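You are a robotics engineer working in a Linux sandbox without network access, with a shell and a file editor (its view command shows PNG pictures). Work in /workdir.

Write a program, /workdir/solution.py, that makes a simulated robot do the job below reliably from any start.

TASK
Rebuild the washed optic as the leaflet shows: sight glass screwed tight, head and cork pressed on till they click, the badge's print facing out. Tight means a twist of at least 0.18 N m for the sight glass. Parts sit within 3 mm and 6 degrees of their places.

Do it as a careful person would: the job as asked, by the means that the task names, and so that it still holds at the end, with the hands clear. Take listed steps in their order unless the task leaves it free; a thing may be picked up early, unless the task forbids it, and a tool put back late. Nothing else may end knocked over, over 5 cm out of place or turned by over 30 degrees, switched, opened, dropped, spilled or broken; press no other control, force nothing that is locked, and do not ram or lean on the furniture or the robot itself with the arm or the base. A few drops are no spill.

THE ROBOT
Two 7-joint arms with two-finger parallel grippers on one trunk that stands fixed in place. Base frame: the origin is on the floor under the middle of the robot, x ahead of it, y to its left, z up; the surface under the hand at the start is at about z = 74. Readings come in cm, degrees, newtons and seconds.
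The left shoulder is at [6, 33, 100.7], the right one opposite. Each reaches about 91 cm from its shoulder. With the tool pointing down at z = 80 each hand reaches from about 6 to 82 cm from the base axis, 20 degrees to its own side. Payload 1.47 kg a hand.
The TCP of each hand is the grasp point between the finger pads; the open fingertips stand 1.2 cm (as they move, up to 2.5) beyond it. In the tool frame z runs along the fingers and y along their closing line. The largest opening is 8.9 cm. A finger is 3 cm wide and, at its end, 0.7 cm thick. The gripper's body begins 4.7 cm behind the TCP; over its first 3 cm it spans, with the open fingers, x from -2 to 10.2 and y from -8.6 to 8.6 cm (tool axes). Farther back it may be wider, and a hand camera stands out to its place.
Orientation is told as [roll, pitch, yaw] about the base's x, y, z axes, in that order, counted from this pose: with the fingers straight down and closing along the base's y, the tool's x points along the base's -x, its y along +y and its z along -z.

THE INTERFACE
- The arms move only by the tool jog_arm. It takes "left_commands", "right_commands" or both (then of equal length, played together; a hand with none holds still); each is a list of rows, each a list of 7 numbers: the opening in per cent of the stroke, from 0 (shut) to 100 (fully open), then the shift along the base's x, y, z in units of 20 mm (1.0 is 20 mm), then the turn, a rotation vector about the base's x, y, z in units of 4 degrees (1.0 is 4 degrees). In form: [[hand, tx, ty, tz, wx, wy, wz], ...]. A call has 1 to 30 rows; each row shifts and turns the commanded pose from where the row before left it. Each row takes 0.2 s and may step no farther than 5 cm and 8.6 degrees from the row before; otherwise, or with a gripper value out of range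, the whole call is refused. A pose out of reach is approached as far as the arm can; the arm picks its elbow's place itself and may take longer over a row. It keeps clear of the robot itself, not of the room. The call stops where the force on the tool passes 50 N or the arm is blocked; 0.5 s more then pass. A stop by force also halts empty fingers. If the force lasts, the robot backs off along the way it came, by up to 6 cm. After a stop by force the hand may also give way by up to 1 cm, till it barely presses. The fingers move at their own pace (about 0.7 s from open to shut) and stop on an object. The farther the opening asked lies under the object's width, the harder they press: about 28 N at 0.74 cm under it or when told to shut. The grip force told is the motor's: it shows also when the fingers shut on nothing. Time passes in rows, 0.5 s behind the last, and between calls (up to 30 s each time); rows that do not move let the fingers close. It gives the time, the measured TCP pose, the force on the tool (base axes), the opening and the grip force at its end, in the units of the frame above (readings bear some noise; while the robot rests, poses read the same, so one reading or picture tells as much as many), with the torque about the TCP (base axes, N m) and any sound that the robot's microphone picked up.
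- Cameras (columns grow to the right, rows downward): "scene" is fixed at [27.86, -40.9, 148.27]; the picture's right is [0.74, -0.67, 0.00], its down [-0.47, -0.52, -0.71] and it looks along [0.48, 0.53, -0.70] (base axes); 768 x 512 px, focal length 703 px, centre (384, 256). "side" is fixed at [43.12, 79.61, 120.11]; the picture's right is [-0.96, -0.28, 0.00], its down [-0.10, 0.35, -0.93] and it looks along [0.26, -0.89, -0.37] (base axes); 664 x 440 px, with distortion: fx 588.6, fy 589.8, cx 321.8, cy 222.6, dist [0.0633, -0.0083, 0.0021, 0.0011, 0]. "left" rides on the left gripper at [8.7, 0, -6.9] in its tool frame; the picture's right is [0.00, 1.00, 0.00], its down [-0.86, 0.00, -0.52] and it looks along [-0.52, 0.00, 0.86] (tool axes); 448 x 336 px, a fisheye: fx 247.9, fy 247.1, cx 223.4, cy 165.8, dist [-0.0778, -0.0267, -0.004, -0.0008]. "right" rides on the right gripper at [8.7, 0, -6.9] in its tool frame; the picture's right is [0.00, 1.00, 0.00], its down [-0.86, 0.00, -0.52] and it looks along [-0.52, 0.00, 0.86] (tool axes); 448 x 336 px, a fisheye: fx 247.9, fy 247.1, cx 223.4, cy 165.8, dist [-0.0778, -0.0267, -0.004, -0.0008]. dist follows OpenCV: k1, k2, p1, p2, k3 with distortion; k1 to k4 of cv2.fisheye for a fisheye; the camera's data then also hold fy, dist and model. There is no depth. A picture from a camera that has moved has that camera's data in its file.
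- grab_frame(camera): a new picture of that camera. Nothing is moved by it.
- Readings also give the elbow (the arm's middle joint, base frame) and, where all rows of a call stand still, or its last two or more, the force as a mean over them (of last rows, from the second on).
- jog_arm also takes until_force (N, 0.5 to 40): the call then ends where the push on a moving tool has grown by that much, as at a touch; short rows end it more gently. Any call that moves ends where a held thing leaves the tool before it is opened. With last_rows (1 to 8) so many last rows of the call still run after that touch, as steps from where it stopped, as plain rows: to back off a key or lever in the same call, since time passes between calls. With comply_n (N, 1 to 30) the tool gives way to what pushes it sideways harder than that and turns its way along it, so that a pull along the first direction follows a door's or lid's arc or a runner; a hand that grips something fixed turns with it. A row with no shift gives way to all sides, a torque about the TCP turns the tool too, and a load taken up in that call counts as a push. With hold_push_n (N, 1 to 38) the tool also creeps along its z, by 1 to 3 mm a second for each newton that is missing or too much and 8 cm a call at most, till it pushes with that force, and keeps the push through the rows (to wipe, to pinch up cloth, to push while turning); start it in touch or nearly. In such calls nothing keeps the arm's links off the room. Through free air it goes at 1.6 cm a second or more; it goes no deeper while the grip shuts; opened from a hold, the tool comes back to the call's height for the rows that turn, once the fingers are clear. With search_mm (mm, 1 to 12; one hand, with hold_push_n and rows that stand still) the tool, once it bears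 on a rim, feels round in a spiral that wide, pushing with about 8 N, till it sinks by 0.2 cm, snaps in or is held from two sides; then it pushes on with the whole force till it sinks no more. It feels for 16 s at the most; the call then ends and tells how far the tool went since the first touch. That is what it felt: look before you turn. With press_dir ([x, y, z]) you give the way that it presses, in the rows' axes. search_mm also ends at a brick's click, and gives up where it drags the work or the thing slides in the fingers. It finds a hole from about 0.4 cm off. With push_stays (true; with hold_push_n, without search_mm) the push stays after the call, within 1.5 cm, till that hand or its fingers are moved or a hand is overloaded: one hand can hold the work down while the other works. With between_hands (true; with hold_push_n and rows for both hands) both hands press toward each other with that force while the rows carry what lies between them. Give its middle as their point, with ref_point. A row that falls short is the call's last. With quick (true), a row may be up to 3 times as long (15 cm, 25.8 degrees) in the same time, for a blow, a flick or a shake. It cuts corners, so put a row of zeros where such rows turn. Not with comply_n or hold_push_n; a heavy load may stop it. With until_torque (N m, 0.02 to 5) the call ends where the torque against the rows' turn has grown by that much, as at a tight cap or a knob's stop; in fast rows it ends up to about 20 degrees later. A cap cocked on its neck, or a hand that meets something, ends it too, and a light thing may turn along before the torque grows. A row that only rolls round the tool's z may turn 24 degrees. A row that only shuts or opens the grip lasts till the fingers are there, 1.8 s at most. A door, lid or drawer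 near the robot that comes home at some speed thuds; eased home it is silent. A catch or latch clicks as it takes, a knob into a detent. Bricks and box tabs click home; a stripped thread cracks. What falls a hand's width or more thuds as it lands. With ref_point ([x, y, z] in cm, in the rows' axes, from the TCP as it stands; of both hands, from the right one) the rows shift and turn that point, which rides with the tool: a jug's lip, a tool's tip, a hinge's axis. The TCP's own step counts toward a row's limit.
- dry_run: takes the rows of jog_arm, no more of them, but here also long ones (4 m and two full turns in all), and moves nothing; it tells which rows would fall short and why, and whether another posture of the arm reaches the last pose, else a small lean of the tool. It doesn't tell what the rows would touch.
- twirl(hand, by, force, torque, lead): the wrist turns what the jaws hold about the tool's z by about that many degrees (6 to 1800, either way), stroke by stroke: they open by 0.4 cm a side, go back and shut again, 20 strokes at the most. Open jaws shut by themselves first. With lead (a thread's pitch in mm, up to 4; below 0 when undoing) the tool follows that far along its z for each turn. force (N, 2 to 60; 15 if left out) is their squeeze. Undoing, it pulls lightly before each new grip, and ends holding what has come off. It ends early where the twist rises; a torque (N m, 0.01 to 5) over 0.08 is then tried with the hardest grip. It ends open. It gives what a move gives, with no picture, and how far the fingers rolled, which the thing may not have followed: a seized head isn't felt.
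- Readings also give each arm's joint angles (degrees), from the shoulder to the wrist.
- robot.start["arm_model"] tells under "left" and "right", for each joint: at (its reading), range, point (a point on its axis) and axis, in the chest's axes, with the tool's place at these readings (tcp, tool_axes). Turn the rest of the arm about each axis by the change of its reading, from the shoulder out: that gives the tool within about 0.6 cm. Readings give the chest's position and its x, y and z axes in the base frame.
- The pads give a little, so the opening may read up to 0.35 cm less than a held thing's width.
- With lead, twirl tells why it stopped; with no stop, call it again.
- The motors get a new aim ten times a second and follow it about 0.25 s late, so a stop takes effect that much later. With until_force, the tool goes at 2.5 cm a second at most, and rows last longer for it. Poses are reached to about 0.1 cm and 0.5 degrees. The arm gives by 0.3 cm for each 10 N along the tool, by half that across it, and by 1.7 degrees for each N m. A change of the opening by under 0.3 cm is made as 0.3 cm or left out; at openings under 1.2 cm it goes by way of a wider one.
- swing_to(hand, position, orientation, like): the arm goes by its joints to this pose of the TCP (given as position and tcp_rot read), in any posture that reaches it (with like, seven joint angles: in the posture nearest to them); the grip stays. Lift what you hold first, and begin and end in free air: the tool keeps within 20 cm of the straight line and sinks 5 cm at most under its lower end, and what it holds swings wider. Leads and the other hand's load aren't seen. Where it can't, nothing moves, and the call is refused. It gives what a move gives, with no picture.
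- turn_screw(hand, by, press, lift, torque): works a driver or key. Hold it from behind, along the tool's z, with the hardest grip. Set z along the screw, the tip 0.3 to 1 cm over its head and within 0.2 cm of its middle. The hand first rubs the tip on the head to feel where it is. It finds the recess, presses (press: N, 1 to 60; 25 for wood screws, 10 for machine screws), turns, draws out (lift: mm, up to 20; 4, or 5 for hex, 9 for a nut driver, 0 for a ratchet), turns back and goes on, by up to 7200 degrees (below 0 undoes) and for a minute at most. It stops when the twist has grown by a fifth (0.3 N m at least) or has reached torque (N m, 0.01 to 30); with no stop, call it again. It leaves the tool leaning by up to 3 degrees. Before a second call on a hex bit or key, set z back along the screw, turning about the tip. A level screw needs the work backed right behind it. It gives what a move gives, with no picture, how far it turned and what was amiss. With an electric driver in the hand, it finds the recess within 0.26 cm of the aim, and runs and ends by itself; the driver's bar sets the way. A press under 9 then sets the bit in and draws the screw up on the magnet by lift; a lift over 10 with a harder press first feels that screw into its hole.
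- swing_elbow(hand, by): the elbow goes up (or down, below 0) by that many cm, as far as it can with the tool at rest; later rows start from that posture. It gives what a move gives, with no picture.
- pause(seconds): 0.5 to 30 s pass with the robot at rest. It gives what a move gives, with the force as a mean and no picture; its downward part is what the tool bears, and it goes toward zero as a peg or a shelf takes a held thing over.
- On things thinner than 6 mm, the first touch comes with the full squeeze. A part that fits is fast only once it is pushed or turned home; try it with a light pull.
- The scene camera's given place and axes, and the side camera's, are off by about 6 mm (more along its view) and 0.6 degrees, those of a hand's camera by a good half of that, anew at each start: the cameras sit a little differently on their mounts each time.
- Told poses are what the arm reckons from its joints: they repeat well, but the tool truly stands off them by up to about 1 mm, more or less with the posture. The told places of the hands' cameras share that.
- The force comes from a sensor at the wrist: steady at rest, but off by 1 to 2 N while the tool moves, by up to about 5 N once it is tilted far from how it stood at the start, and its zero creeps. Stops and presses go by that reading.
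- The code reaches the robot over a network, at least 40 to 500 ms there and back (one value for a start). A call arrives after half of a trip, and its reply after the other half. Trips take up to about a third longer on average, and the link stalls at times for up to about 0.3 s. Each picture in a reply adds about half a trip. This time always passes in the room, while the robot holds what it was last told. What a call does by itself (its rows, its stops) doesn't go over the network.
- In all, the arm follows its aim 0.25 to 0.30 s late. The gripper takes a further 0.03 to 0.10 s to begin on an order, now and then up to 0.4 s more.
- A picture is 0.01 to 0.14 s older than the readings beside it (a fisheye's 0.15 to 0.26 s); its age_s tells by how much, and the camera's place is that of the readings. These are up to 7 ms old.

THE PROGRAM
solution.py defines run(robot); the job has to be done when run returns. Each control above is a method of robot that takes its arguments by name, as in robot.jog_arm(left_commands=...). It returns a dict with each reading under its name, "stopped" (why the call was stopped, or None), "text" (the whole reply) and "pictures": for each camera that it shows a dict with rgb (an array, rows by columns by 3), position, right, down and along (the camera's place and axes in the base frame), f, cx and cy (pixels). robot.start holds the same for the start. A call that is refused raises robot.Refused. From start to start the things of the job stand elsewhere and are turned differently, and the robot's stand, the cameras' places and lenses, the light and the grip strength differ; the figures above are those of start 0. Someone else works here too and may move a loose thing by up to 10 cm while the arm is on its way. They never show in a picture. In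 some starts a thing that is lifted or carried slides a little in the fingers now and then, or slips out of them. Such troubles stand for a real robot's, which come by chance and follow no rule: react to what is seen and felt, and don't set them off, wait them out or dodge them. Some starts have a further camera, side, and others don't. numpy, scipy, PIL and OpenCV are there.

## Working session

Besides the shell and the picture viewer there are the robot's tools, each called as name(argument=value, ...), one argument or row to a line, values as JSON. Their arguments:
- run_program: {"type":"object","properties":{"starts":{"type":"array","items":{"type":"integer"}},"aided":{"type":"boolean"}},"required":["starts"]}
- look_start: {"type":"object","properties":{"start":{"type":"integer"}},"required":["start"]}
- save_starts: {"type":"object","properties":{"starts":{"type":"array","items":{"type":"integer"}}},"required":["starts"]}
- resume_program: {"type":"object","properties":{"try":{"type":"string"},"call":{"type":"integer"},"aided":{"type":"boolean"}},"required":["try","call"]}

Start 0 reads:
time_s: 0.0
left_position: [38.01, 26.39, 106.2]
left_tcp_rot: [0.0, 0.0, 0.1]
left_force: [0.0, 0.0, 0.0]
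left_wrist_torque: [0.0, 0.0, 0.0]
left_width: 8.89
left_grasp_force: 0.2
left_joint angles: [79.7, -49.4, -44.2, 126.5, -32.1, 92.8, -134.3]
left_elbow: [6.09, 53.1, 122.59]
right_position: [37.39, -11.67, 112.22]
right_tcp_rot: [0.0, 0.0, 0.1]
right_force: [0.0, 0.0, 0.0]
right_wrist_torque: [0.0, 0.0, 0.0]
right_width: 8.89
right_grasp_force: 0.0
right_joint angles: [54.9, -19.1, -16.5, 109.8, -5.3, 88.6, -140.7]
right_elbow: [4.5, -37.8, 129.99]
chest position: [-0.01, -0.01, 100.71]
chest axes: [[1.0, 0.0004, 0.0], [-0.0004, 1.0, 0.0], [0.0, 0.0, 1.0]]
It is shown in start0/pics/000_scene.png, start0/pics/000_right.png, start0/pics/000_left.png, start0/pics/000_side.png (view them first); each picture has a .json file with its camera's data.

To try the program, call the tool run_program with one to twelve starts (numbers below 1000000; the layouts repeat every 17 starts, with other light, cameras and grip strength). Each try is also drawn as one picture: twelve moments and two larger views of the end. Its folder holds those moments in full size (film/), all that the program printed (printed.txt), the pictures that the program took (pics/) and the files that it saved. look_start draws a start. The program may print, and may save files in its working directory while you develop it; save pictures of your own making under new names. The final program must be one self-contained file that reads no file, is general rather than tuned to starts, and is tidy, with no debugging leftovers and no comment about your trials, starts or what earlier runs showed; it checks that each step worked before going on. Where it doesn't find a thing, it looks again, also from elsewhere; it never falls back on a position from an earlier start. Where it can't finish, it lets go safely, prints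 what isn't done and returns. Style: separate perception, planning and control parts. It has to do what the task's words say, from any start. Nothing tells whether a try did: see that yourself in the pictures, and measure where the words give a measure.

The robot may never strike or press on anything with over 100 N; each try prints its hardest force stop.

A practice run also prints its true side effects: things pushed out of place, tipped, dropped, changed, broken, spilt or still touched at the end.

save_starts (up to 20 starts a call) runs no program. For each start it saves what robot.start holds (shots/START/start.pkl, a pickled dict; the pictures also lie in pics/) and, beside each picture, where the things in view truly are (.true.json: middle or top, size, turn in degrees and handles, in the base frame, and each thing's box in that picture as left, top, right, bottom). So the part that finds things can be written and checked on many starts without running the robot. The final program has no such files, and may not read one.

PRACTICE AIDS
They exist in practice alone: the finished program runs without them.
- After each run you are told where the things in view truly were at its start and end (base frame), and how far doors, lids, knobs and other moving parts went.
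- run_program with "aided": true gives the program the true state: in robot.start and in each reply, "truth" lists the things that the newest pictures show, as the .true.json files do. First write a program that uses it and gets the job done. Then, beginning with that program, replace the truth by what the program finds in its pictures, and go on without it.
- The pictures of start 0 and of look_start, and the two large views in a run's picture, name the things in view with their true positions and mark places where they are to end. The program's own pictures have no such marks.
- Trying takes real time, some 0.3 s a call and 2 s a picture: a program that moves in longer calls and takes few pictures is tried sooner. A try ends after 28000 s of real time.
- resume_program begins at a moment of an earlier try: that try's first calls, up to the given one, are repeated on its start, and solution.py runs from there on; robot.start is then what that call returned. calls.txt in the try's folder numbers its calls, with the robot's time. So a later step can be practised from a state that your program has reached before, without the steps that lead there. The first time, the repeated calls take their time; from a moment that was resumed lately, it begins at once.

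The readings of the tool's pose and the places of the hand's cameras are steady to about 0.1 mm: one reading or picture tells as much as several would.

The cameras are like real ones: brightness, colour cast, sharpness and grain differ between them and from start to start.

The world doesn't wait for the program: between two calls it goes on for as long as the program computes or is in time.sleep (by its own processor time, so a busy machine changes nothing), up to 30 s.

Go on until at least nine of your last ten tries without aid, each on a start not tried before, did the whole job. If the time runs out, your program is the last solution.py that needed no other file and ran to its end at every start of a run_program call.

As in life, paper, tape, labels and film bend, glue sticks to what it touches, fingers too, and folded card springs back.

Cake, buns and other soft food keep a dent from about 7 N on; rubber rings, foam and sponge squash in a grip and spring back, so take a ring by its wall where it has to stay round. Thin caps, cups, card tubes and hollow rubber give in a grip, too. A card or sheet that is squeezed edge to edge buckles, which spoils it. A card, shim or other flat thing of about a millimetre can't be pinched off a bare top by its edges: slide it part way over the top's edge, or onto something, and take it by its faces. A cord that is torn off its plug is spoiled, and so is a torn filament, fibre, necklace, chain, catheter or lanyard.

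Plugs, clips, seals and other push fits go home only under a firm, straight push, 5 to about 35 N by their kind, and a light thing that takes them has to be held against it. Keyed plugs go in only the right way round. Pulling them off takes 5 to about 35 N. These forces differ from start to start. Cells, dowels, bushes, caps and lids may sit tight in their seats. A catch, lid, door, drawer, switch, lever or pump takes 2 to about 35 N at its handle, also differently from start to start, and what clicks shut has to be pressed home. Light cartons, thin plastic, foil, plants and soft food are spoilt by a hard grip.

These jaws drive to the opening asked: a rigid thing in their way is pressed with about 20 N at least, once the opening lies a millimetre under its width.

```bash
cd /workdir; ls -laR . | head -50; cat start0/pics/*.json; nproc; free -g; python -c "import cv2,scipy,numpy,sys;print(cv2.__version__,scipy.__version__,numpy.__version__,sys.version)"
```

```text
.:
total 16
drwxr-xr-x  4 agent agent 4096 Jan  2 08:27 .
drwxr-xr-x 22 root  root  4096 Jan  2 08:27 ..
drwxr-xr-x  2 agent agent 4096 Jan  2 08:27 pics
drwxr-xr-x  3 agent agent 4096 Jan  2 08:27 start0

./pics:
total 8
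drwxr-xr-x 2 agent agent 4096 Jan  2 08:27 .
drwxr-xr-x 4 agent agent 4096 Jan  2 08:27 ..

./start0:
total 12
drwxr-xr-x 3 agent agent 4096 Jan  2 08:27 .
drwxr-xr-x 4 agent agent 4096 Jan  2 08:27 ..
drwxr-xr-x 2 agent agent 4096 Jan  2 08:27 pics

./start0/pics:
total 1492
drwxr-xr-x 2 agent agent   4096 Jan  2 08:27 .
drwxr-xr-x 3 agent agent   4096 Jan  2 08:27 ..
-rw-r--r-- 1 agent agent    270 Jan  1  1970 000_left.json
-rw-r--r-- 1 agent agent 209227 Jan  1  1970 000_left.png
-rw-r--r-- 1 agent agent    270 Jan  1  1970 000_right.json
-rw-r--r-- 1 agent agent 207530 Jan  1  1970 000_right.png
-rw-r--r-- 1 agent agent    196 Jan  1  1970 000_scene.json
-rw-r--r-- 1 agent agent 596222 Jan  1  1970 000_scene.png
-rw-r--r-- 1 agent agent    275 Jan  1  1970 000_side.json
-rw-r--r-- 1 agent agent 483239 Jan  1  1970 000_side.png
{"position": [29.46, 26.51, 113.1], "right": [-0.0013, 1.0, 0.0006], "down": [0.8555, 0.0008, 0.5179], "along": [0.5179, 0.0012, -0.8555], "f": 247.9, "cx": 223.4, "cy": 165.8, "fy": 247.1, "dist": [-0.0778, -0.0267, -0.004, -0.0008], "model": "fisheye", "age_s": 0.203}{"position": [28.69, -11.61, 119.04], "right": [-0.0006, 1.0, 0.0011], "down": [0.8555, -0.0, 0.5176], "along": [0.5176, 0.0012, -0.8555], "f": 247.9, "cx": 223.4, "cy": 165.8, "fy": 247.1, "dist": [-0.0778, -0.0267, -0.004, -0.0008], "model": "fisheye", "age_s": 0.238}{"position": [27.86, -40.9, 148.27], "right": [0.7431, -0.6692, 0.0], "down": [-0.4686, -0.5204, -0.7138], "along": [0.4777, 0.5304, -0.7003], "f": 703.4, "cx": 384.0, "cy": 256.0, "age_s": 0.029}{"position": [43.12, 79.61, 120.11], "right": [-0.9599, -0.2804, 0.0], "down": [-0.1033, 0.3534, -0.9297], "along": [0.2607, -0.8924, -0.3682], "f": 588.6, "cx": 321.8, "cy": 222.6, "fy": 589.8, "dist": [0.0633, -0.0083,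 0.0021, 0.0011, 0], "model": "radial", "age_s": 0.028}2
               total        used        free      shared  buff/cache   available
Mem:               3           0           3           0           0           3
Swap:              0           0           0
4.12.0 1.16.1 2.3.5 3.13.15 (main, Aug  5 2026, 12:25:43) [GCC 15.3.0]
```

View /workdir/start0/pics/000_scene.png

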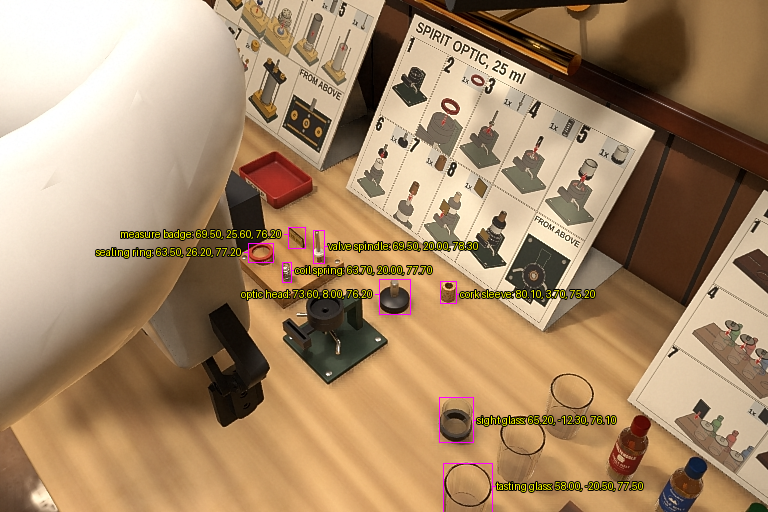

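View /workdir/start0/pics/000_right.png

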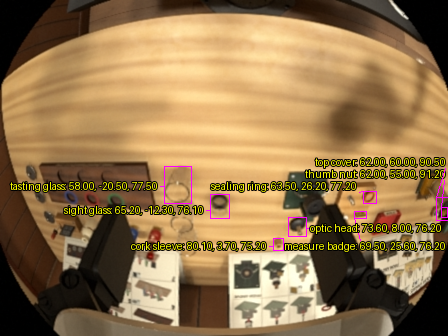

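View /workdir/start0/pics/000_left.png

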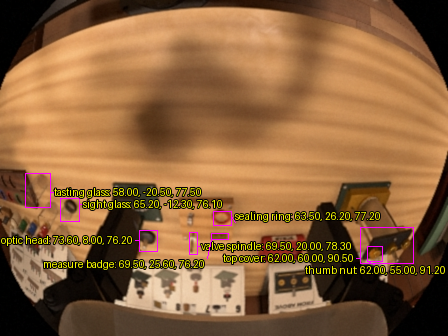

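View /workdir/start0/pics/000_side.png

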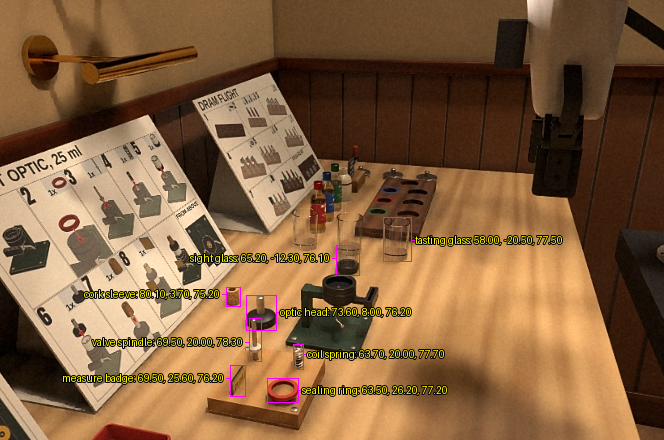

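save_starts(
  starts=[0,1,2,3,4,5,6,7,8,9,10,11,12,13,14,15,16],
)

```text
shots/0: start.pkl, pics/000_scene.true.json, pics/000_right.true.json, pics/000_left.true.json, pics/000_side.true.json
shots/1: start.pkl, pics/000_scene.true.json, pics/000_right.true.json, pics/000_left.true.json, pics/000_side.true.json
shots/2: start.pkl, pics/000_scene.true.json, pics/000_right.true.json, pics/000_left.true.json, pics/000_side.true.json
shots/3: start.pkl, pics/000_scene.true.json, pics/000_right.true.json, pics/000_left.true.json, pics/000_side.true.json
shots/4: start.pkl, pics/000_scene.true.json, pics/000_right.true.json, pics/000_left.true.json, pics/000_side.true.json
shots/5: start.pkl, pics/000_scene.true.json, pics/000_right.true.json, pics/000_left.true.json, pics/000_side.true.json
shots/6: start.pkl, pics/000_scene.true.json, pics/000_right.true.json, pics/000_left.true.json, pics/000_side.true.json
shots/7: start.pkl, pics/000_scene.true.json, pics/000_right.true.json, pics/000_left.true.json, pics/000_side.true.json
shots/8: start.pkl, pics/000_scene.true.json, pics/000_right.true.json, pics/000_left.true.json, pics/000_side.true.json
shots/9: start.pkl, pics/000_scene.true.json, pics/000_right.true.json, pics/000_left.true.json, pics/000_side.true.json
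shots/10: start.pkl, pics/000_scene.true.json, pics/000_right.true.json, pics/000_left.true.json, pics/000_side.true.json
shots/11: start.pkl, pics/000_scene.true.json, pics/000_right.true.json, pics/000_left.true.json, pics/000_side.true.json
shots/12: start.pkl, pics/000_scene.true.json, pics/000_right.true.json, pics/000_left.true.json, pics/000_side.true.json
shots/13: start.pkl, pics/000_scene.true.json, pics/000_right.true.json, pics/000_left.true.json, pics/000_side.true.json
shots/14: start.pkl, pics/000_scene.true.json, pics/000_right.true.json, pics/000_left.true.json, pics/000_side.true.json
shots/15: start.pkl, pics/000_scene.true.json, pics/000_right.true.json, pics/000_left.true.json, pics/000_side.true.json
shots/16: start.pkl, pics/000_scene.true.json, pics/000_right.true.json, pics/000_left.true.json, pics/000_side.true.json
```

```bash
cd /workdir; ls -R shots | head -40; cat shots/0/pics/*scene.true.json; python -c "
import pickle
d=pickle.load(open('shots/0/start.pkl','rb'))
for k,v in d.items():
    if k!='pictures': print(k,v)
"
```

```text
shots:
0
1
10
11
12
13
14
15
16
2
3
4
5
6
7
8
9

shots/0:
pics
start.pkl

shots/0/pics:
000_left.json
000_left.png
000_left.true.json
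000_right.json
000_right.png
000_right.true.json
000_scene.json
000_scene.png
000_scene.true.json
000_side.json
000_side.png
000_side.true.json

shots/1:
pics
start.pkl
{"time_s": 0.0, "things": [{"name": "sealing ring", "centre": [63.5, 26.2, 77.2], "size": [3.6, 3.6, 0.5], "yaw": 91.0, "tilt": 0, "foot_top_z": [77.0, 77.5], "box": [248, 243, 273, 262]}, {"name": "valve spindle", "centre": [69.5, 20.0, 78.3], "size": [1.6, 1.6, 7.6], "yaw": 90.0, "tilt": 0, "foot_top_z": [74.5, 82.1], "box": [313, 230, 324, 263]}, {"name": "coil spring", "centre": [63.7, 20.0, 77.7], "size": [1.2, 1.2, 3.0], "yaw": 90.0, "tilt": 0, "foot_top_z": [76.2, 79.2], "box": [282, 262, 291, 282]}, {"name": "measure badge", "centre": [69.5, 25.6, 76.2], "size": [3.6, 0.3, 3.4], "yaw": -90.0, "tilt": 0, "foot_top_z": [74.5, 77.9], "box": [288, 227, 305, 248]}, {"name": "sight glass", "centre": [65.2, -12.3, 76.1], "size": [4.1, 4.1, 4.2], "yaw": -94.0, "tilt": 0, "foot_top_z": [74.0, 78.2], "box": [439, 397, 473, 442]}, {"name": "optic head", "centre": [73.6, 8.0, 76.2], "size": [4.4, 4.4, 4.4], "yaw": -17.0, "tilt": 0, "foot_top_z": [74.0, 78.4], "box": [379, 279, 410, 314]}, {"name": "cork sleeve", "centre": [80.1, 3.7, 75.2], "size": [2.2, 2.1, 2.4], "yaw": 122.0, "tilt": 0, "foot_top_z": [74.0, 76.4], "box": [440, 281, 456, 303]}, {"name": "thumb nut", "centre": [62.0, 55.0, 91.2], "size": [2.6, 2.6, 1.4], "yaw": -90.0, "tilt": 0, "foot_top_z": [90.5, 91.9]}, {"name": "tasting glass", "centre": [58.0, -20.5, 77.5], "size": [5.0, 5.0, 7.0], "yaw": 90.0, "tilt": 0, "foot_top_z": [74.0, 81.0], "box": [443, 463, 492, 512]}, {"name": "top cover", "centre": [62.0, 60.0, 90.5], "size": [12.6, 5.8, 3.2], "yaw": -90.0, "tilt": 0, "foot_top_z": [88.9, 92.1]}]}stopped None
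text time_s: 0.0
left_position: [38.01, 26.39, 106.2]
left_tcp_rot: [0.0, 0.0, 0.1]
left_force: [0.0, 0.0, 0.0]
left_wrist_torque: [0.0, 0.0, 0.0]
left_width: 8.89
left_grasp_force: 0.2
left_joint angles: [79.7, -49.4, -44.2, 126.5, -32.1, 92.8, -134.3]
left_elbow: [6.09, 53.1, 122.59]
right_position: [37.39, -11.67, 112.22]
right_tcp_rot: [0.0, 0.0, 0.1]
right_force: [0.0, 0.0, 0.0]
right_wrist_torque: [0.0, 0.0, 0.0]
right_width: 8.89
right_grasp_force: 0.0
right_joint angles: [54.9, -19.1, -16.5, 109.8, -5.3, 88.6, -140.7]
right_elbow: [4.5, -37.8, 129.99]
chest position: [-0.01, -0.01, 100.71]
chest axes: [[1.0, 0.0004, 0.0], [-0.0004, 1.0, 0.0], [0.0, 0.0, 1.0]]
time_s 0.0
left_position [38.01, 26.39, 106.2]
left_tcp_rot [0.0, 0.0, 0.1]
left_force [0.0, 0.0, 0.0]
left_wrist_torque [0.0, 0.0, 0.0]
left_width 8.89
left_grasp_force 0.2
left_joint angles [79.7, -49.4, -44.2, 126.5, -32.1, 92.8, -134.3]
left_elbow [6.09, 53.1, 122.59]
right_position [37.39, -11.67, 112.22]
right_tcp_rot [0.0, 0.0, 0.1]
right_force [0.0, 0.0, 0.0]
right_wrist_torque [0.0, 0.0, 0.0]
right_width 8.89
right_grasp_force 0.0
right_joint angles [54.9, -19.1, -16.5, 109.8, -5.3, 88.6, -140.7]
right_elbow [4.5, -37.8, 129.99]
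chest position [-0.01, -0.01, 100.71]
chest axes [[1.0, 0.0004, 0.0], [-0.0004, 1.0, 0.0], [0.0, 0.0, 1.0]]
arm_model {'left': {'at': [79.75, -49.41, -44.23, 126.54, -32.06, 92.84, -134.32], 'range': [[-175.0, 175.0], [-116.0, 118.0], [-175.0, 175.0], [-3.0, 181.0], [-175.0, 175.0], [-95.0, 178.0], [-175.0, 175.0]], 'point': [[6.0, 33.0, 0.0], [6.0, 33.0, 0.0], [2.04, 54.89, 19.07], [6.08, 53.14, 21.92], [32.72, 31.8, 30.19], [32.72, 31.8, 30.19], [38.04, 26.37, 20.49]], 'axis': [[0.0, 0.0, -1.0], [0.984, 0.178, 0.0], [0.1351, -0.7472, -0.6507], [0.6243, 0.5742, -0.5297], [-0.6986, 0.7138, -0.0498], [0.7146, 0.6995, 0.0005], [-0.0005, -0.0002, 1.0]], 'slides': [False, False, False, False, False, False, False], 'tcp': [38.04, 26.37, 5.51], 'tool_axes': [[-1.0, -0.0012, -0.0005], [-0.0012, 1.0, 0.0002], [0.0005, 0.0002, -1.0]]}, 'right': {'at': [54.89, -19.1, -16.5, 109.78, -5.3, 88.55, -140.65], 'range': [[-175.0, 175.0], [-116.0, 118.0], [-175.0, 175.0], [-3.0, 181.0], [-175.0, 175.0], [-95.0, 178.0], [-175.0, 175.0]], 'point': [[6.0, -33.0, 0.0], [6.0, -33.0, 0.0], [0.49, -40.84, 27.69], [4.44, -37.81, 29.33], [31.51, -16.52, 36.2], [31.51, -16.52, 36.2], [37.39, -11.69, 26.51]], 'axis': [[0.0, 0.0, 1.0], [-0.8181, 0.5751, 0.0], [-0.1882, -0.2677, 0.945], [-0.63, 0.771, 0.0929], [0.7727, 0.6343, -0.0246], [-0.6345, 0.7729, 0.0005], [0.0001, 0.0008, -1.0]], 'slides': [False, False, False, False, False, False, False], 'tcp': [37.39, -11.68, 11.53], 'tool_axes': [[-1.0, -0.0006, -0.0001], [-0.0006, 1.0, 0.0008], [0.0001, 0.0008, -1.0]]}}
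```

```bash
cd /workdir; mkdir -p v; python -c "
import json,glob
for s in range(17):
    d=json.load(open(f'shots/{s}/pics/000_scene.true.json'))
    print('==',s, json.load(open(f'shots/{s}/pics/000_scene.json'))['position'])
    for t in d['things']: print('  ',t['name'],t['centre'],t['size'],t['yaw'],t['tilt'],t['foot_top_z'],{k:v for k,v in t.items() if k not in ('name','centre','size','yaw','tilt','foot_top_z','box')})
"
python -c "
import pickle,cv2,numpy as np
d=pickle.load(open('shots/0/start.pkl','rb'))
im=d['pictures']['scene']['rgb'][:,:,::-1]
cv2.imwrite('v/a.png',cv2.resize(im[0:340,330:670],None,fx=4,fy=4,interpolation=cv2.INTER_CUBIC))
cv2.imwrite('v/b.png',cv2.resize(im[200:460,230:490],None,fx=5,fy=5,interpolation=cv2.INTER_CUBIC))
"
```

```text
== 0 [27.86, -40.9, 148.27]
   sealing ring [63.5, 26.2, 77.2] [3.6, 3.6, 0.5] 91.0 0 [77.0, 77.5] {}
   valve spindle [69.5, 20.0, 78.3] [1.6, 1.6, 7.6] 90.0 0 [74.5, 82.1] {}
   coil spring [63.7, 20.0, 77.7] [1.2, 1.2, 3.0] 90.0 0 [76.2, 79.2] {}
   measure badge [69.5, 25.6, 76.2] [3.6, 0.3, 3.4] -90.0 0 [74.5, 77.9] {}
   sight glass [65.2, -12.3, 76.1] [4.1, 4.1, 4.2] -94.0 0 [74.0, 78.2] {}
   optic head [73.6, 8.0, 76.2] [4.4, 4.4, 4.4] -17.0 0 [74.0, 78.4] {}
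   cork sleeve [80.1, 3.7, 75.2] [2.2, 2.1, 2.4] 122.0 0 [74.0, 76.4] {}
   thumb nut [62.0, 55.0, 91.2] [2.6, 2.6, 1.4] -90.0 0 [90.5, 91.9] {}
   tasting glass [58.0, -20.5, 77.5] [5.0, 5.0, 7.0] 90.0 0 [74.0, 81.0] {}
   top cover [62.0, 60.0, 90.5] [12.6, 5.8, 3.2] -90.0 0 [88.9, 92.1] {}
== 1 [36.61, -53.18, 145.68]
   sealing ring [64.2, 19.6, 77.1] [3.6, 3.6, 0.5] 115.0 21 [76.2, 77.9] {}
   valve spindle [69.5, 15.0, 78.3] [1.6, 1.6, 7.6] 90.0 0 [74.5, 82.1] {}
   coil spring [63.7, 15.0, 77.7] [1.2, 1.2, 3.0] 90.0 0 [76.2, 79.2] {}
   measure badge [69.5, 20.6, 76.2] [3.6, 0.3, 3.4] -90.0 0 [74.5, 77.9] {}
   sight glass [53.0, 0.8, 76.1] [4.1, 4.1, 4.2] 68.0 0 [74.0, 78.2] {}
   optic head [73.2, 5.0, 76.2] [4.4, 4.4, 4.4] 42.0 0 [74.0, 78.4] {}
   cork sleeve [58.4, -5.8, 75.2] [2.2, 2.1, 2.4] 101.0 0 [74.0, 76.4] {}
   tasting glass [58.0, -25.5, 77.5] [5.0, 5.0, 7.0] 90.0 0 [74.0, 81.0] {}
   tasting glass [66.8, -25.5, 77.5] [5.0, 5.0, 7.0] 90.0 0 [74.0, 81.0] {}
   thumb nut [62.0, 50.0, 91.2] [2.6, 2.6, 1.4] -90.0 0 [90.5, 91.9] {}
   top cover [62.0, 55.0, 90.5] [12.6, 5.8, 3.2] -90.0 0 [88.9, 92.1] {}
   tasting glass [75.6, -25.5, 77.5] [5.0, 5.0, 7.0] 90.0 0 [74.0, 81.0] {}
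   steel barrel [62.0, 55.0, 83.7] [5.6, 5.6, 11.5] -90.0 0 [78.0, 89.5] {}
   piston [62.0, 55.0, 87.6] [4.9, 4.9, 15.2] -90.0 0 [80.0, 95.2] {}
== 2 [39.52, -59.4, 142.45]
   sealing ring [59.3, 20.7, 77.2] [3.6, 3.6, 0.5] 83.0 7 [76.8, 77.7] {}
   valve spindle [64.5, 15.0, 78.3] [1.6, 1.6, 7.6] 90.0 0 [74.5, 82.1] {}
   coil spring [58.7, 15.0, 77.7] [1.2, 1.2, 3.0] 90.0 0 [76.2, 79.2] {}
   measure badge [64.5, 20.6, 76.2] [3.6, 0.3, 3.4] -90.0 0 [74.5, 77.9] {}
   sight glass [47.0, -1.8, 76.1] [4.1, 4.1, 4.2] -75.0 0 [74.0, 78.2] {}
   optic head [59.3, -10.9, 76.2] [4.4, 4.4, 4.4] -157.0 0 [74.0, 78.4] {}
   cork sleeve [58.6, -5.2, 75.2] [2.2, 2.1, 2.4] 92.0 0 [74.0, 76.4] {}
   tasting glass [53.0, -25.5, 77.5] [5.0, 5.0, 7.0] 90.0 0 [74.0, 81.0] {}
   tasting glass [61.8, -25.5, 77.5] [5.0, 5.0, 7.0] 90.0 0 [74.0, 81.0] {}
   tasting glass [70.6, -25.5, 77.5] [5.0, 5.0, 7.0] 90.0 0 [74.0, 81.0] {}
   red miniature [70.5, -34.0, 79.3] [3.1, 3.1, 10.6] -90.0 0 [74.0, 84.6] {}
   thumb nut [57.0, 50.0, 91.2] [2.6, 2.6, 1.4] -90.0 0 [90.5, 91.9] {}
== 3 [21.06, -48.81, 138.57]
   sealing ring [68.7, 20.8, 77.2] [3.6, 3.6, 0.5] 90.0 0 [77.0, 77.5] {}
   valve spindle [74.5, 15.0, 78.3] [1.6, 1.6, 7.6] 90.0 0 [74.5, 82.1] {}
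   coil spring [68.7, 15.0, 77.7] [1.2, 1.2, 3.0] 90.0 0 [76.2, 79.2] {}
   measure badge [74.5, 20.6, 76.2] [3.6, 0.3, 3.4] -90.0 0 [74.5, 77.9] {}
   sight glass [60.4, -4.8, 76.1] [4.1, 4.1, 4.2] 44.0 0 [74.0, 78.2] {}
   optic head [78.2, -1.0, 76.2] [4.4, 4.4, 4.4] -165.0 0 [74.0, 78.4] {}
   cork sleeve [66.5, -13.8, 75.2] [2.2, 2.1, 2.4] -28.0 0 [74.0, 76.4] {}
   thumb nut [67.0, 50.0, 91.2] [2.6, 2.6, 1.4] -90.0 0 [90.5, 91.9] {}
== 4 [25.08, 65.33, 133.16]
   sealing ring [63.7, 10.8, 77.2] [3.6, 3.6, 0.5] 90.0 0 [77.0, 77.5] {}
   valve spindle [69.5, 5.0, 78.3] [1.6, 1.6, 7.6] 90.0 0 [74.5, 82.1] {}
   coil spring [63.7, 5.0, 77.7] [1.2, 1.2, 3.0] 90.0 0 [76.2, 79.2] {}
   measure badge [69.5, 10.6, 76.2] [3.6, 0.3, 3.4] -90.0 0 [74.5, 77.9] {}
   sight glass [54.3, -14.2, 76.1] [4.1, 4.1, 4.2] 51.0 0 [74.0, 78.2] {}
   optic head [66.7, 17.8, 76.2] [4.4, 4.4, 4.4] -55.0 0 [74.0, 78.4] {}
   cork sleeve [78.8, 1.0, 75.2] [2.2, 2.1, 2.4] 121.0 0 [74.0, 76.4] {}
   thumb nut [62.0, 40.0, 91.2] [2.6, 2.6, 1.4] -90.0 0 [90.5, 91.9] {}
   top cover [62.0, 45.0, 90.5] [12.6, 5.8, 3.2] -90.0 0 [88.9, 92.1] {}
   tasting glass [58.0, -35.5, 77.5] [5.0, 5.0, 7.0] 90.0 0 [74.0, 81.0] {}
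== 5 [82.74, 66.22, 183.39]
   sealing ring [60.7, 21.1, 77.0] [3.6, 3.6, 0.5] 96.0 17 [76.2, 77.8] {}
   valve spindle [64.5, 15.0, 78.3] [1.6, 1.6, 7.6] 90.0 0 [74.5, 82.1] {}
   coil spring [58.7, 15.0, 77.7] [1.2, 1.2, 3.0] 90.0 0 [76.2, 79.2] {}
   measure badge [64.5, 20.6, 76.2] [3.6, 0.3, 3.4] -90.0 0 [74.5, 77.9] {}
   sight glass [45.6, 3.5, 76.1] [4.1, 4.1, 4.2] 42.0 0 [74.0, 78.2] {}
   optic head [47.4, -7.4, 76.2] [4.4, 4.4, 4.4] -39.0 0 [74.0, 78.4] {}
   cork sleeve [55.9, -10.8, 75.2] [2.2, 2.1, 2.4] 59.0 0 [74.0, 76.4] {}
   tasting glass [53.0, -25.5, 77.5] [5.0, 5.0, 7.0] 90.0 0 [74.0, 81.0] {}
   tasting glass [61.8, -25.5, 77.5] [5.0, 5.0, 7.0] 90.0 0 [74.0, 81.0] {}
   thumb nut [57.0, 50.0, 91.2] [2.6, 2.6, 1.4] -90.0 0 [90.5, 91.9] {}
   tasting glass [70.6, -25.5, 77.5] [5.0, 5.0, 7.0] 90.0 0 [74.0, 81.0] {}
   top cover [57.0, 55.0, 90.5] [12.6, 5.8, 3.2] -90.0 0 [88.9, 92.1] {}
   red miniature [70.5, -34.0, 79.3] [3.1, 3.1, 10.6] -90.0 0 [74.0, 84.6] {}
   steel barrel [57.0, 55.0, 83.7] [5.6, 5.6, 11.5] -90.0 0 [78.0, 89.5] {}
   piston [57.0, 55.0, 87.6] [4.9, 4.9, 15.2] -90.0 0 [80.0, 95.2] {}
   thumb nut [57.0, 60.0, 91.2] [2.6, 2.6, 1.4] -90.0 0 [90.5, 91.9] {}
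== 6 [42.56, 65.24, 152.52]
   sealing ring [62.9, 25.4, 77.1] [3.6, 3.6, 0.5] 97.0 24 [76.0, 78.3] {}
   valve spindle [69.5, 20.0, 78.3] [1.6, 1.6, 7.6] 90.0 0 [74.5, 82.1] {}
   coil spring [63.7, 20.0, 77.7] [1.2, 1.2, 3.0] 90.0 0 [76.2, 79.2] {}
   measure badge [69.5, 25.6, 76.2] [3.6, 0.3, 3.4] -90.0 0 [74.5, 77.9] {}
   sight glass [50.4, 11.3, 76.1] [4.1, 4.1, 4.2] -24.0 0 [74.0, 78.2] {}
   optic head [76.8, 28.2, 76.2] [4.4, 4.4, 4.4] 33.0 0 [74.0, 78.4] {}
   cork sleeve [75.5, -0.5, 75.2] [2.2, 2.1, 2.4] 165.0 0 [74.0, 76.4] {}
   thumb nut [62.0, 55.0, 91.2] [2.6, 2.6, 1.4] -90.0 0 [90.5, 91.9] {}
   tasting glass [58.0, -20.5, 77.5] [5.0, 5.0, 7.0] 90.0 0 [74.0, 81.0] {}
   top cover [62.0, 60.0, 90.5] [12.6, 5.8, 3.2] -90.0 0 [88.9, 92.1] {}
   steel barrel [62.0, 60.0, 83.7] [5.6, 5.6, 11.5] -90.0 0 [78.0, 89.5] {}
   tasting glass [66.8, -20.5, 77.5] [5.0, 5.0, 7.0] 90.0 0 [74.0, 81.0] {}
   piston [62.0, 60.0, 87.6] [4.9, 4.9, 15.2] -90.0 0 [80.0, 95.2] {}
   thumb nut [62.0, 65.0, 91.2] [2.6, 2.6, 1.4] -90.0 0 [90.5, 91.9] {}
   valve cage [62.0, 60.0, 78.7] [5.6, 5.6, 2.6] -90.0 0 [77.4, 80.0] {}
   scrap tray [76.5, 41.0, 75.3] [11.0, 8.0, 2.6] -90.0 0 [74.0, 76.6] {}
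== 7 [26.54, 71.52, 177.11]
   sealing ring [64.2, 20.4, 77.2] [3.6, 3.6, 0.5] 108.0 11 [76.5, 78.0] {}
   valve spindle [69.5, 15.0, 78.3] [1.6, 1.6, 7.6] 90.0 0 [74.5, 82.1] {}
   coil spring [63.7, 15.0, 77.7] [1.2, 1.2, 3.0] 90.0 0 [76.2, 79.2] {}
   measure badge [69.5, 20.6, 76.2] [3.6, 0.3, 3.4] -90.0 0 [74.5, 77.9] {}
   sight glass [77.2, -1.9, 76.1] [4.1, 4.1, 4.2] -85.0 0 [74.0, 78.2] {}
   optic head [66.6, -9.4, 76.2] [4.4, 4.4, 4.4] 30.0 0 [74.0, 78.4] {}
   cork sleeve [67.1, -19.3, 75.2] [2.2, 2.1, 2.4] 6.0 0 [74.0, 76.4] {}
   tasting glass [58.0, -25.5, 77.5] [5.0, 5.0, 7.0] 90.0 0 [74.0, 81.0] {}
   tasting glass [66.8, -25.5, 77.5] [5.0, 5.0, 7.0] 90.0 0 [74.0, 81.0] {}
   thumb nut [62.0, 50.0, 91.2] [2.6, 2.6, 1.4] -90.0 0 [90.5, 91.9] {}
   top cover [62.0, 55.0, 90.5] [12.6, 5.8, 3.2] -90.0 0 [88.9, 92.1] {}
   tasting glass [75.6, -25.5, 77.5] [5.0, 5.0, 7.0] 90.0 0 [74.0, 81.0] {}
== 8 [34.9, 60.71, 137.74]
   sealing ring [58.7, 6.8, 77.1] [3.6, 3.6, 0.5] 79.0 23 [76.1, 78.2] {}
   valve spindle [64.5, 0.0, 78.3] [1.6, 1.6, 7.6] 90.0 0 [74.5, 82.1] {}
   coil spring [58.7, 0.0, 77.7] [1.2, 1.2, 3.0] 90.0 0 [76.2, 79.2] {}
   measure badge [64.5, 5.6, 76.2] [3.6, 0.3, 3.4] -90.0 0 [74.5, 77.9] {}
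   sight glass [67.8, -5.4, 76.1] [4.1, 4.1, 4.2] 64.0 0 [74.0, 78.2] {}
   optic head [68.1, -15.6, 76.2] [4.4, 4.4, 4.4] 18.0 0 [74.0, 78.4] {}
   cork sleeve [51.0, -3.4, 75.2] [2.2, 2.1, 2.4] 94.0 0 [74.0, 76.4] {}
   thumb nut [57.0, 35.0, 91.2] [2.6, 2.6, 1.4] -90.0 0 [90.5, 91.9] {}
   top cover [57.0, 40.0, 90.5] [12.6, 5.8, 3.2] -90.0 0 [88.9, 92.1] {}
   tasting glass [53.0, -40.5, 77.5] [5.0, 5.0, 7.0] 90.0 0 [74.0, 81.0] {}
   thumb nut [57.0, 45.0, 91.2] [2.6, 2.6, 1.4] -90.0 0 [90.5, 91.9] {}
   steel barrel [57.0, 40.0, 83.7] [5.6, 5.6, 11.5] -90.0 0 [78.0, 89.5] {}
   tasting glass [61.8, -40.5, 77.5] [5.0, 5.0, 7.0] 90.0 0 [74.0, 81.0] {}
   piston [57.0, 40.0, 87.6] [4.9, 4.9, 15.2] -90.0 0 [80.0, 95.2] {}
   valve cage [57.0, 40.0, 78.7] [5.6, 5.6, 2.6] -90.0 0 [77.4, 80.0] {}
== 9 [35.72, -54.56, 155.57]
   sealing ring [64.9, 15.9, 77.1] [3.6, 3.6, 0.5] 90.0 22 [76.2, 78.0] {}
   valve spindle [69.5, 10.0, 78.3] [1.6, 1.6, 7.6] 90.0 0 [74.5, 82.1] {}
   coil spring [63.7, 10.0, 77.7] [1.2, 1.2, 3.0] 90.0 0 [76.2, 79.2] {}
   measure badge [69.5, 15.6, 76.2] [3.6, 0.3, 3.4] -90.0 0 [74.5, 77.9] {}
   sight glass [69.6, -15.4, 76.1] [4.1, 4.1, 4.2] 99.0 0 [74.0, 78.2] {}
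   optic head [72.6, -22.2, 76.2] [4.4, 4.4, 4.4] -75.0 0 [74.0, 78.4] {}
   cork sleeve [53.1, -18.2, 75.2] [2.2, 2.1, 2.4] -71.0 0 [74.0, 76.4] {}
   tasting glass [58.0, -30.5, 77.5] [5.0, 5.0, 7.0] 90.0 0 [74.0, 81.0] {}
   thumb nut [62.0, 45.0, 91.2] [2.6, 2.6, 1.4] -90.0 0 [90.5, 91.9] {}
   tasting glass [66.8, -30.5, 77.5] [5.0, 5.0, 7.0] 90.0 0 [74.0, 81.0] {}
   top cover [62.0, 50.0, 90.5] [12.6, 5.8, 3.2] -90.0 0 [88.9, 92.1] {}
   steel barrel [62.0, 50.0, 83.7] [5.6, 5.6, 11.5] -90.0 0 [78.0, 89.5] {}
   piston [62.0, 50.0, 87.6] [4.9, 4.9, 15.2] -90.0 0 [80.0, 95.2] {}
   thumb nut [62.0, 55.0, 91.2] [2.6, 2.6, 1.4] -90.0 0 [90.5, 91.9] {}
   tasting glass [75.6, -30.5, 77.5] [5.0, 5.0, 7.0] 90.0 0 [74.0, 81.0] {}
== 10 [36.6, -61.16, 142.17]
   sealing ring [68.8, 20.9, 77.2] [3.6, 3.6, 0.5] 91.0 0 [77.0, 77.5] {}
   valve spindle [74.5, 15.0, 78.3] [1.6, 1.6, 7.6] 90.0 0 [74.5, 82.1] {}
   coil spring [68.7, 15.0, 77.7] [1.2, 1.2, 3.0] 90.0 0 [76.2, 79.2] {}
   measure badge [74.5, 20.6, 76.2] [3.6, 0.3, 3.4] -90.0 0 [74.5, 77.9] {}
   sight glass [54.5, 17.5, 76.1] [4.1, 4.1, 4.2] -155.0 0 [74.0, 78.2] {}
   optic head [69.7, -11.7, 76.2] [4.4, 4.4, 4.4] 130.0 0 [74.0, 78.4] {}
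   cork sleeve [79.1, -10.8, 75.2] [2.2, 2.1, 2.4] 118.0 0 [74.0, 76.4] {}
   thumb nut [67.0, 50.0, 91.2] [2.6, 2.6, 1.4] -90.0 0 [90.5, 91.9] {}
   top cover [67.0, 55.0, 90.5] [12.6, 5.8, 3.2] -90.0 0 [88.9, 92.1] {}
   steel barrel [67.0, 55.0, 83.7] [5.6, 5.6, 11.5] -90.0 0 [78.0, 89.5] {}
   thumb nut [67.0, 60.0, 91.2] [2.6, 2.6, 1.4] -90.0 0 [90.5, 91.9] {}
   piston [67.0, 55.0, 87.6] [4.9, 4.9, 15.2] -90.0 0 [80.0, 95.2] {}
   tasting glass [63.0, -25.5, 77.5] [5.0, 5.0, 7.0] 90.0 0 [74.0, 81.0] {}
   tasting glass [71.8, -25.5, 77.5] [5.0, 5.0, 7.0] 90.0 0 [74.0, 81.0] {}
   scrap tray [81.5, 36.0, 75.3] [11.0, 8.0, 2.6] -90.0 0 [74.0, 76.6] {}
== 11 [23.27, 67.01, 131.61]
   sealing ring [58.7, 20.8, 77.2] [3.6, 3.6, 0.5] 90.0 0 [77.0, 77.5] {}
   valve spindle [64.5, 15.0, 78.3] [1.6, 1.6, 7.6] 90.0 0 [74.5, 82.1] {}
   coil spring [58.7, 15.0, 77.7] [1.2, 1.2, 3.0] 90.0 0 [76.2, 79.2] {}
   measure badge [64.5, 20.6, 76.2] [3.6, 0.3, 3.4] -90.0 0 [74.5, 77.9] {}
   sight glass [73.6, 0.9, 76.1] [4.1, 4.1, 4.2] -109.0 0 [74.0, 78.2] {}
   optic head [74.3, 19.9, 76.2] [4.4, 4.4, 4.4] -13.0 0 [74.0, 78.4] {}
   cork sleeve [53.2, -10.8, 75.2] [2.2, 2.1, 2.4] -93.0 0 [74.0, 76.4] {}
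   thumb nut [57.0, 50.0, 91.2] [2.6, 2.6, 1.4] -90.0 0 [90.5, 91.9] {}
   top cover [57.0, 55.0, 90.5] [12.6, 5.8, 3.2] -90.0 0 [88.9, 92.1] {}
   tasting glass [53.0, -25.5, 77.5] [5.0, 5.0, 7.0] 90.0 0 [74.0, 81.0] {}
   steel barrel [57.0, 55.0, 83.7] [5.6, 5.6, 11.5] -90.0 0 [78.0, 89.5] {}
   piston [57.0, 55.0, 87.6] [4.9, 4.9, 15.2] -90.0 0 [80.0, 95.2] {}
   thumb nut [57.0, 60.0, 91.2] [2.6, 2.6, 1.4] -90.0 0 [90.5, 91.9] {}
   tasting glass [61.8, -25.5, 77.5] [5.0, 5.0, 7.0] 90.0 0 [74.0, 81.0] {}
== 12 [48.63, -50.62, 159.49]
   sealing ring [63.5, 14.5, 77.1] [3.6, 3.6, 0.5] 80.0 21 [76.2, 78.0] {}
   valve spindle [69.5, 10.0, 78.3] [1.6, 1.6, 7.6] 90.0 0 [74.5, 82.1] {}
   coil spring [63.7, 10.0, 77.7] [1.2, 1.2, 3.0] 90.0 0 [76.2, 79.2] {}
   measure badge [69.5, 15.6, 76.2] [3.6, 0.3, 3.4] -90.0 0 [74.5, 77.9] {}
   sight glass [54.9, -12.5, 76.1] [4.1, 4.1, 4.2] -45.0 0 [74.0, 78.2] {}
   optic head [77.3, 10.9, 76.2] [4.4, 4.4, 4.4] -114.0 0 [74.0, 78.4] {}
   cork sleeve [71.2, 2.1, 75.2] [2.2, 2.1, 2.4] 166.0 0 [74.0, 76.4] {}
   tasting glass [58.0, -30.5, 77.5] [5.0, 5.0, 7.0] 90.0 0 [74.0, 81.0] {}
   tasting glass [66.8, -30.5, 77.5] [5.0, 5.0, 7.0] 90.0 0 [74.0, 81.0] {}
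   thumb nut [62.0, 45.0, 91.2] [2.6, 2.6, 1.4] -90.0 0 [90.5, 91.9] {}
== 13 [37.88, 51.34, 151.22]
   sealing ring [64.3, 20.5, 77.2] [3.6, 3.6, 0.5] 83.0 0 [77.0, 77.5] {}
   valve spindle [69.5, 15.0, 78.3] [1.6, 1.6, 7.6] 90.0 0 [74.5, 82.1] {}
   coil spring [63.7, 15.0, 77.7] [1.2, 1.2, 3.0] 90.0 0 [76.2, 79.2] {}
   measure badge [69.5, 20.6, 76.2] [3.6, 0.3, 3.4] -90.0 0 [74.5, 77.9] {}
   sight glass [76.4, 7.4, 76.1] [4.1, 4.1, 4.2] 106.0 0 [74.0, 78.2] {}
   optic head [75.1, -1.7, 76.2] [4.4, 4.4, 4.4] 54.0 0 [74.0, 78.4] {}
   cork sleeve [70.0, -16.9, 75.2] [2.2, 2.1, 2.4] -146.0 0 [74.0, 76.4] {}
   thumb nut [62.0, 50.0, 91.2] [2.6, 2.6, 1.4] -90.0 0 [90.5, 91.9] {}
   top cover [62.0, 55.0, 90.5] [12.6, 5.8, 3.2] -90.0 0 [88.9, 92.1] {}
   tasting glass [58.0, -25.5, 77.5] [5.0, 5.0, 7.0] 90.0 0 [74.0, 81.0] {}
== 14 [22.81, -62.62, 146.09]
   sealing ring [63.3, 10.6, 77.2] [3.6, 3.6, 0.5] 93.0 0 [77.0, 77.5] {}
   valve spindle [69.5, 5.0, 78.3] [1.6, 1.6, 7.6] 90.0 0 [74.5, 82.1] {}
   coil spring [63.7, 5.0, 77.7] [1.2, 1.2, 3.0] 90.0 0 [76.2, 79.2] {}
   measure badge [69.5, 10.6, 76.2] [3.6, 0.3, 3.4] -90.0 0 [74.5, 77.9] {}
   sight glass [45.6, 6.0, 76.1] [4.1, 4.1, 4.2] -170.0 0 [74.0, 78.2] {}
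   optic head [70.4, -3.0, 76.2] [4.4, 4.4, 4.4] 16.0 0 [74.0, 78.4] {}
   cork sleeve [46.6, -2.1, 75.2] [2.2, 2.1, 2.4] 76.0 0 [74.0, 76.4] {}
   thumb nut [62.0, 40.0, 91.2] [2.6, 2.6, 1.4] -90.0 0 [90.5, 91.9] {}
   top cover [62.0, 45.0, 90.5] [12.6, 5.8, 3.2] -90.0 0 [88.9, 92.1] {}
== 15 [28.79, 74.35, 167.74]
   sealing ring [69.8, 20.5, 77.1] [3.6, 3.6, 0.5] 70.0 22 [76.2, 78.0] {}
   valve spindle [74.5, 15.0, 78.3] [1.6, 1.6, 7.6] 90.0 0 [74.5, 82.1] {}
   coil spring [68.7, 15.0, 77.7] [1.2, 1.2, 3.0] 90.0 0 [76.2, 79.2] {}
   measure badge [74.5, 20.6, 76.2] [3.6, 0.3, 3.4] -90.0 0 [74.5, 77.9] {}
   sight glass [51.6, -13.3, 76.1] [4.1, 4.1, 4.2] -165.0 0 [74.0, 78.2] {}
   optic head [75.6, -17.3, 76.2] [4.4, 4.4, 4.4] -149.0 0 [74.0, 78.4] {}
   cork sleeve [77.7, -1.5, 75.2] [2.2, 2.1, 2.4] 118.0 0 [74.0, 76.4] {}
   thumb nut [67.0, 60.0, 91.2] [2.6, 2.6, 1.4] -90.0 0 [90.5, 91.9] {}
   top cover [67.0, 55.0, 90.5] [12.6, 5.8, 3.2] -90.0 0 [88.9, 92.1] {}
   thumb nut [67.0, 50.0, 91.2] [2.6, 2.6, 1.4] -90.0 0 [90.5, 91.9] {}
   tasting glass [63.0, -25.5, 77.5] [5.0, 5.0, 7.0] 90.0 0 [74.0, 81.0] {}
   steel barrel [67.0, 55.0, 83.7] [5.6, 5.6, 11.5] -90.0 0 [78.0, 89.5] {}
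== 16 [40.53, 55.72, 144.02]
   sealing ring [58.2, 10.9, 77.2] [3.6, 3.6, 0.5] 98.0 0 [77.0, 77.5] {}
   valve spindle [64.5, 5.0, 78.3] [1.6, 1.6, 7.6] 90.0 0 [74.5, 82.1] {}
   coil spring [58.7, 5.0, 77.7] [1.2, 1.2, 3.0] 90.0 0 [76.2, 79.2] {}
   measure badge [64.5, 10.6, 76.2] [3.6, 0.3, 3.4] -90.0 0 [74.5, 77.9] {}
   sight glass [60.8, -16.5, 76.1] [4.1, 4.1, 4.2] 149.0 0 [74.0, 78.2] {}
   optic head [65.3, -25.7, 76.2] [4.4, 4.4, 4.4] -158.0 0 [74.0, 78.4] {}
   cork sleeve [44.9, -21.0, 75.2] [2.2, 2.1, 2.4] 144.0 0 [74.0, 76.4] {}
   tasting glass [53.0, -35.5, 77.5] [5.0, 5.0, 7.0] 90.0 0 [74.0, 81.0] {}
   tasting glass [61.8, -35.5, 77.5] [5.0, 5.0, 7.0] 90.0 0 [74.0, 81.0] {}
   thumb nut [57.0, 40.0, 91.2] [2.6, 2.6, 1.4] -90.0 0 [90.5, 91.9] {}
   tasting glass [70.6, -35.5, 77.5] [5.0, 5.0, 7.0] 90.0 0 [74.0, 81.0] {}
```

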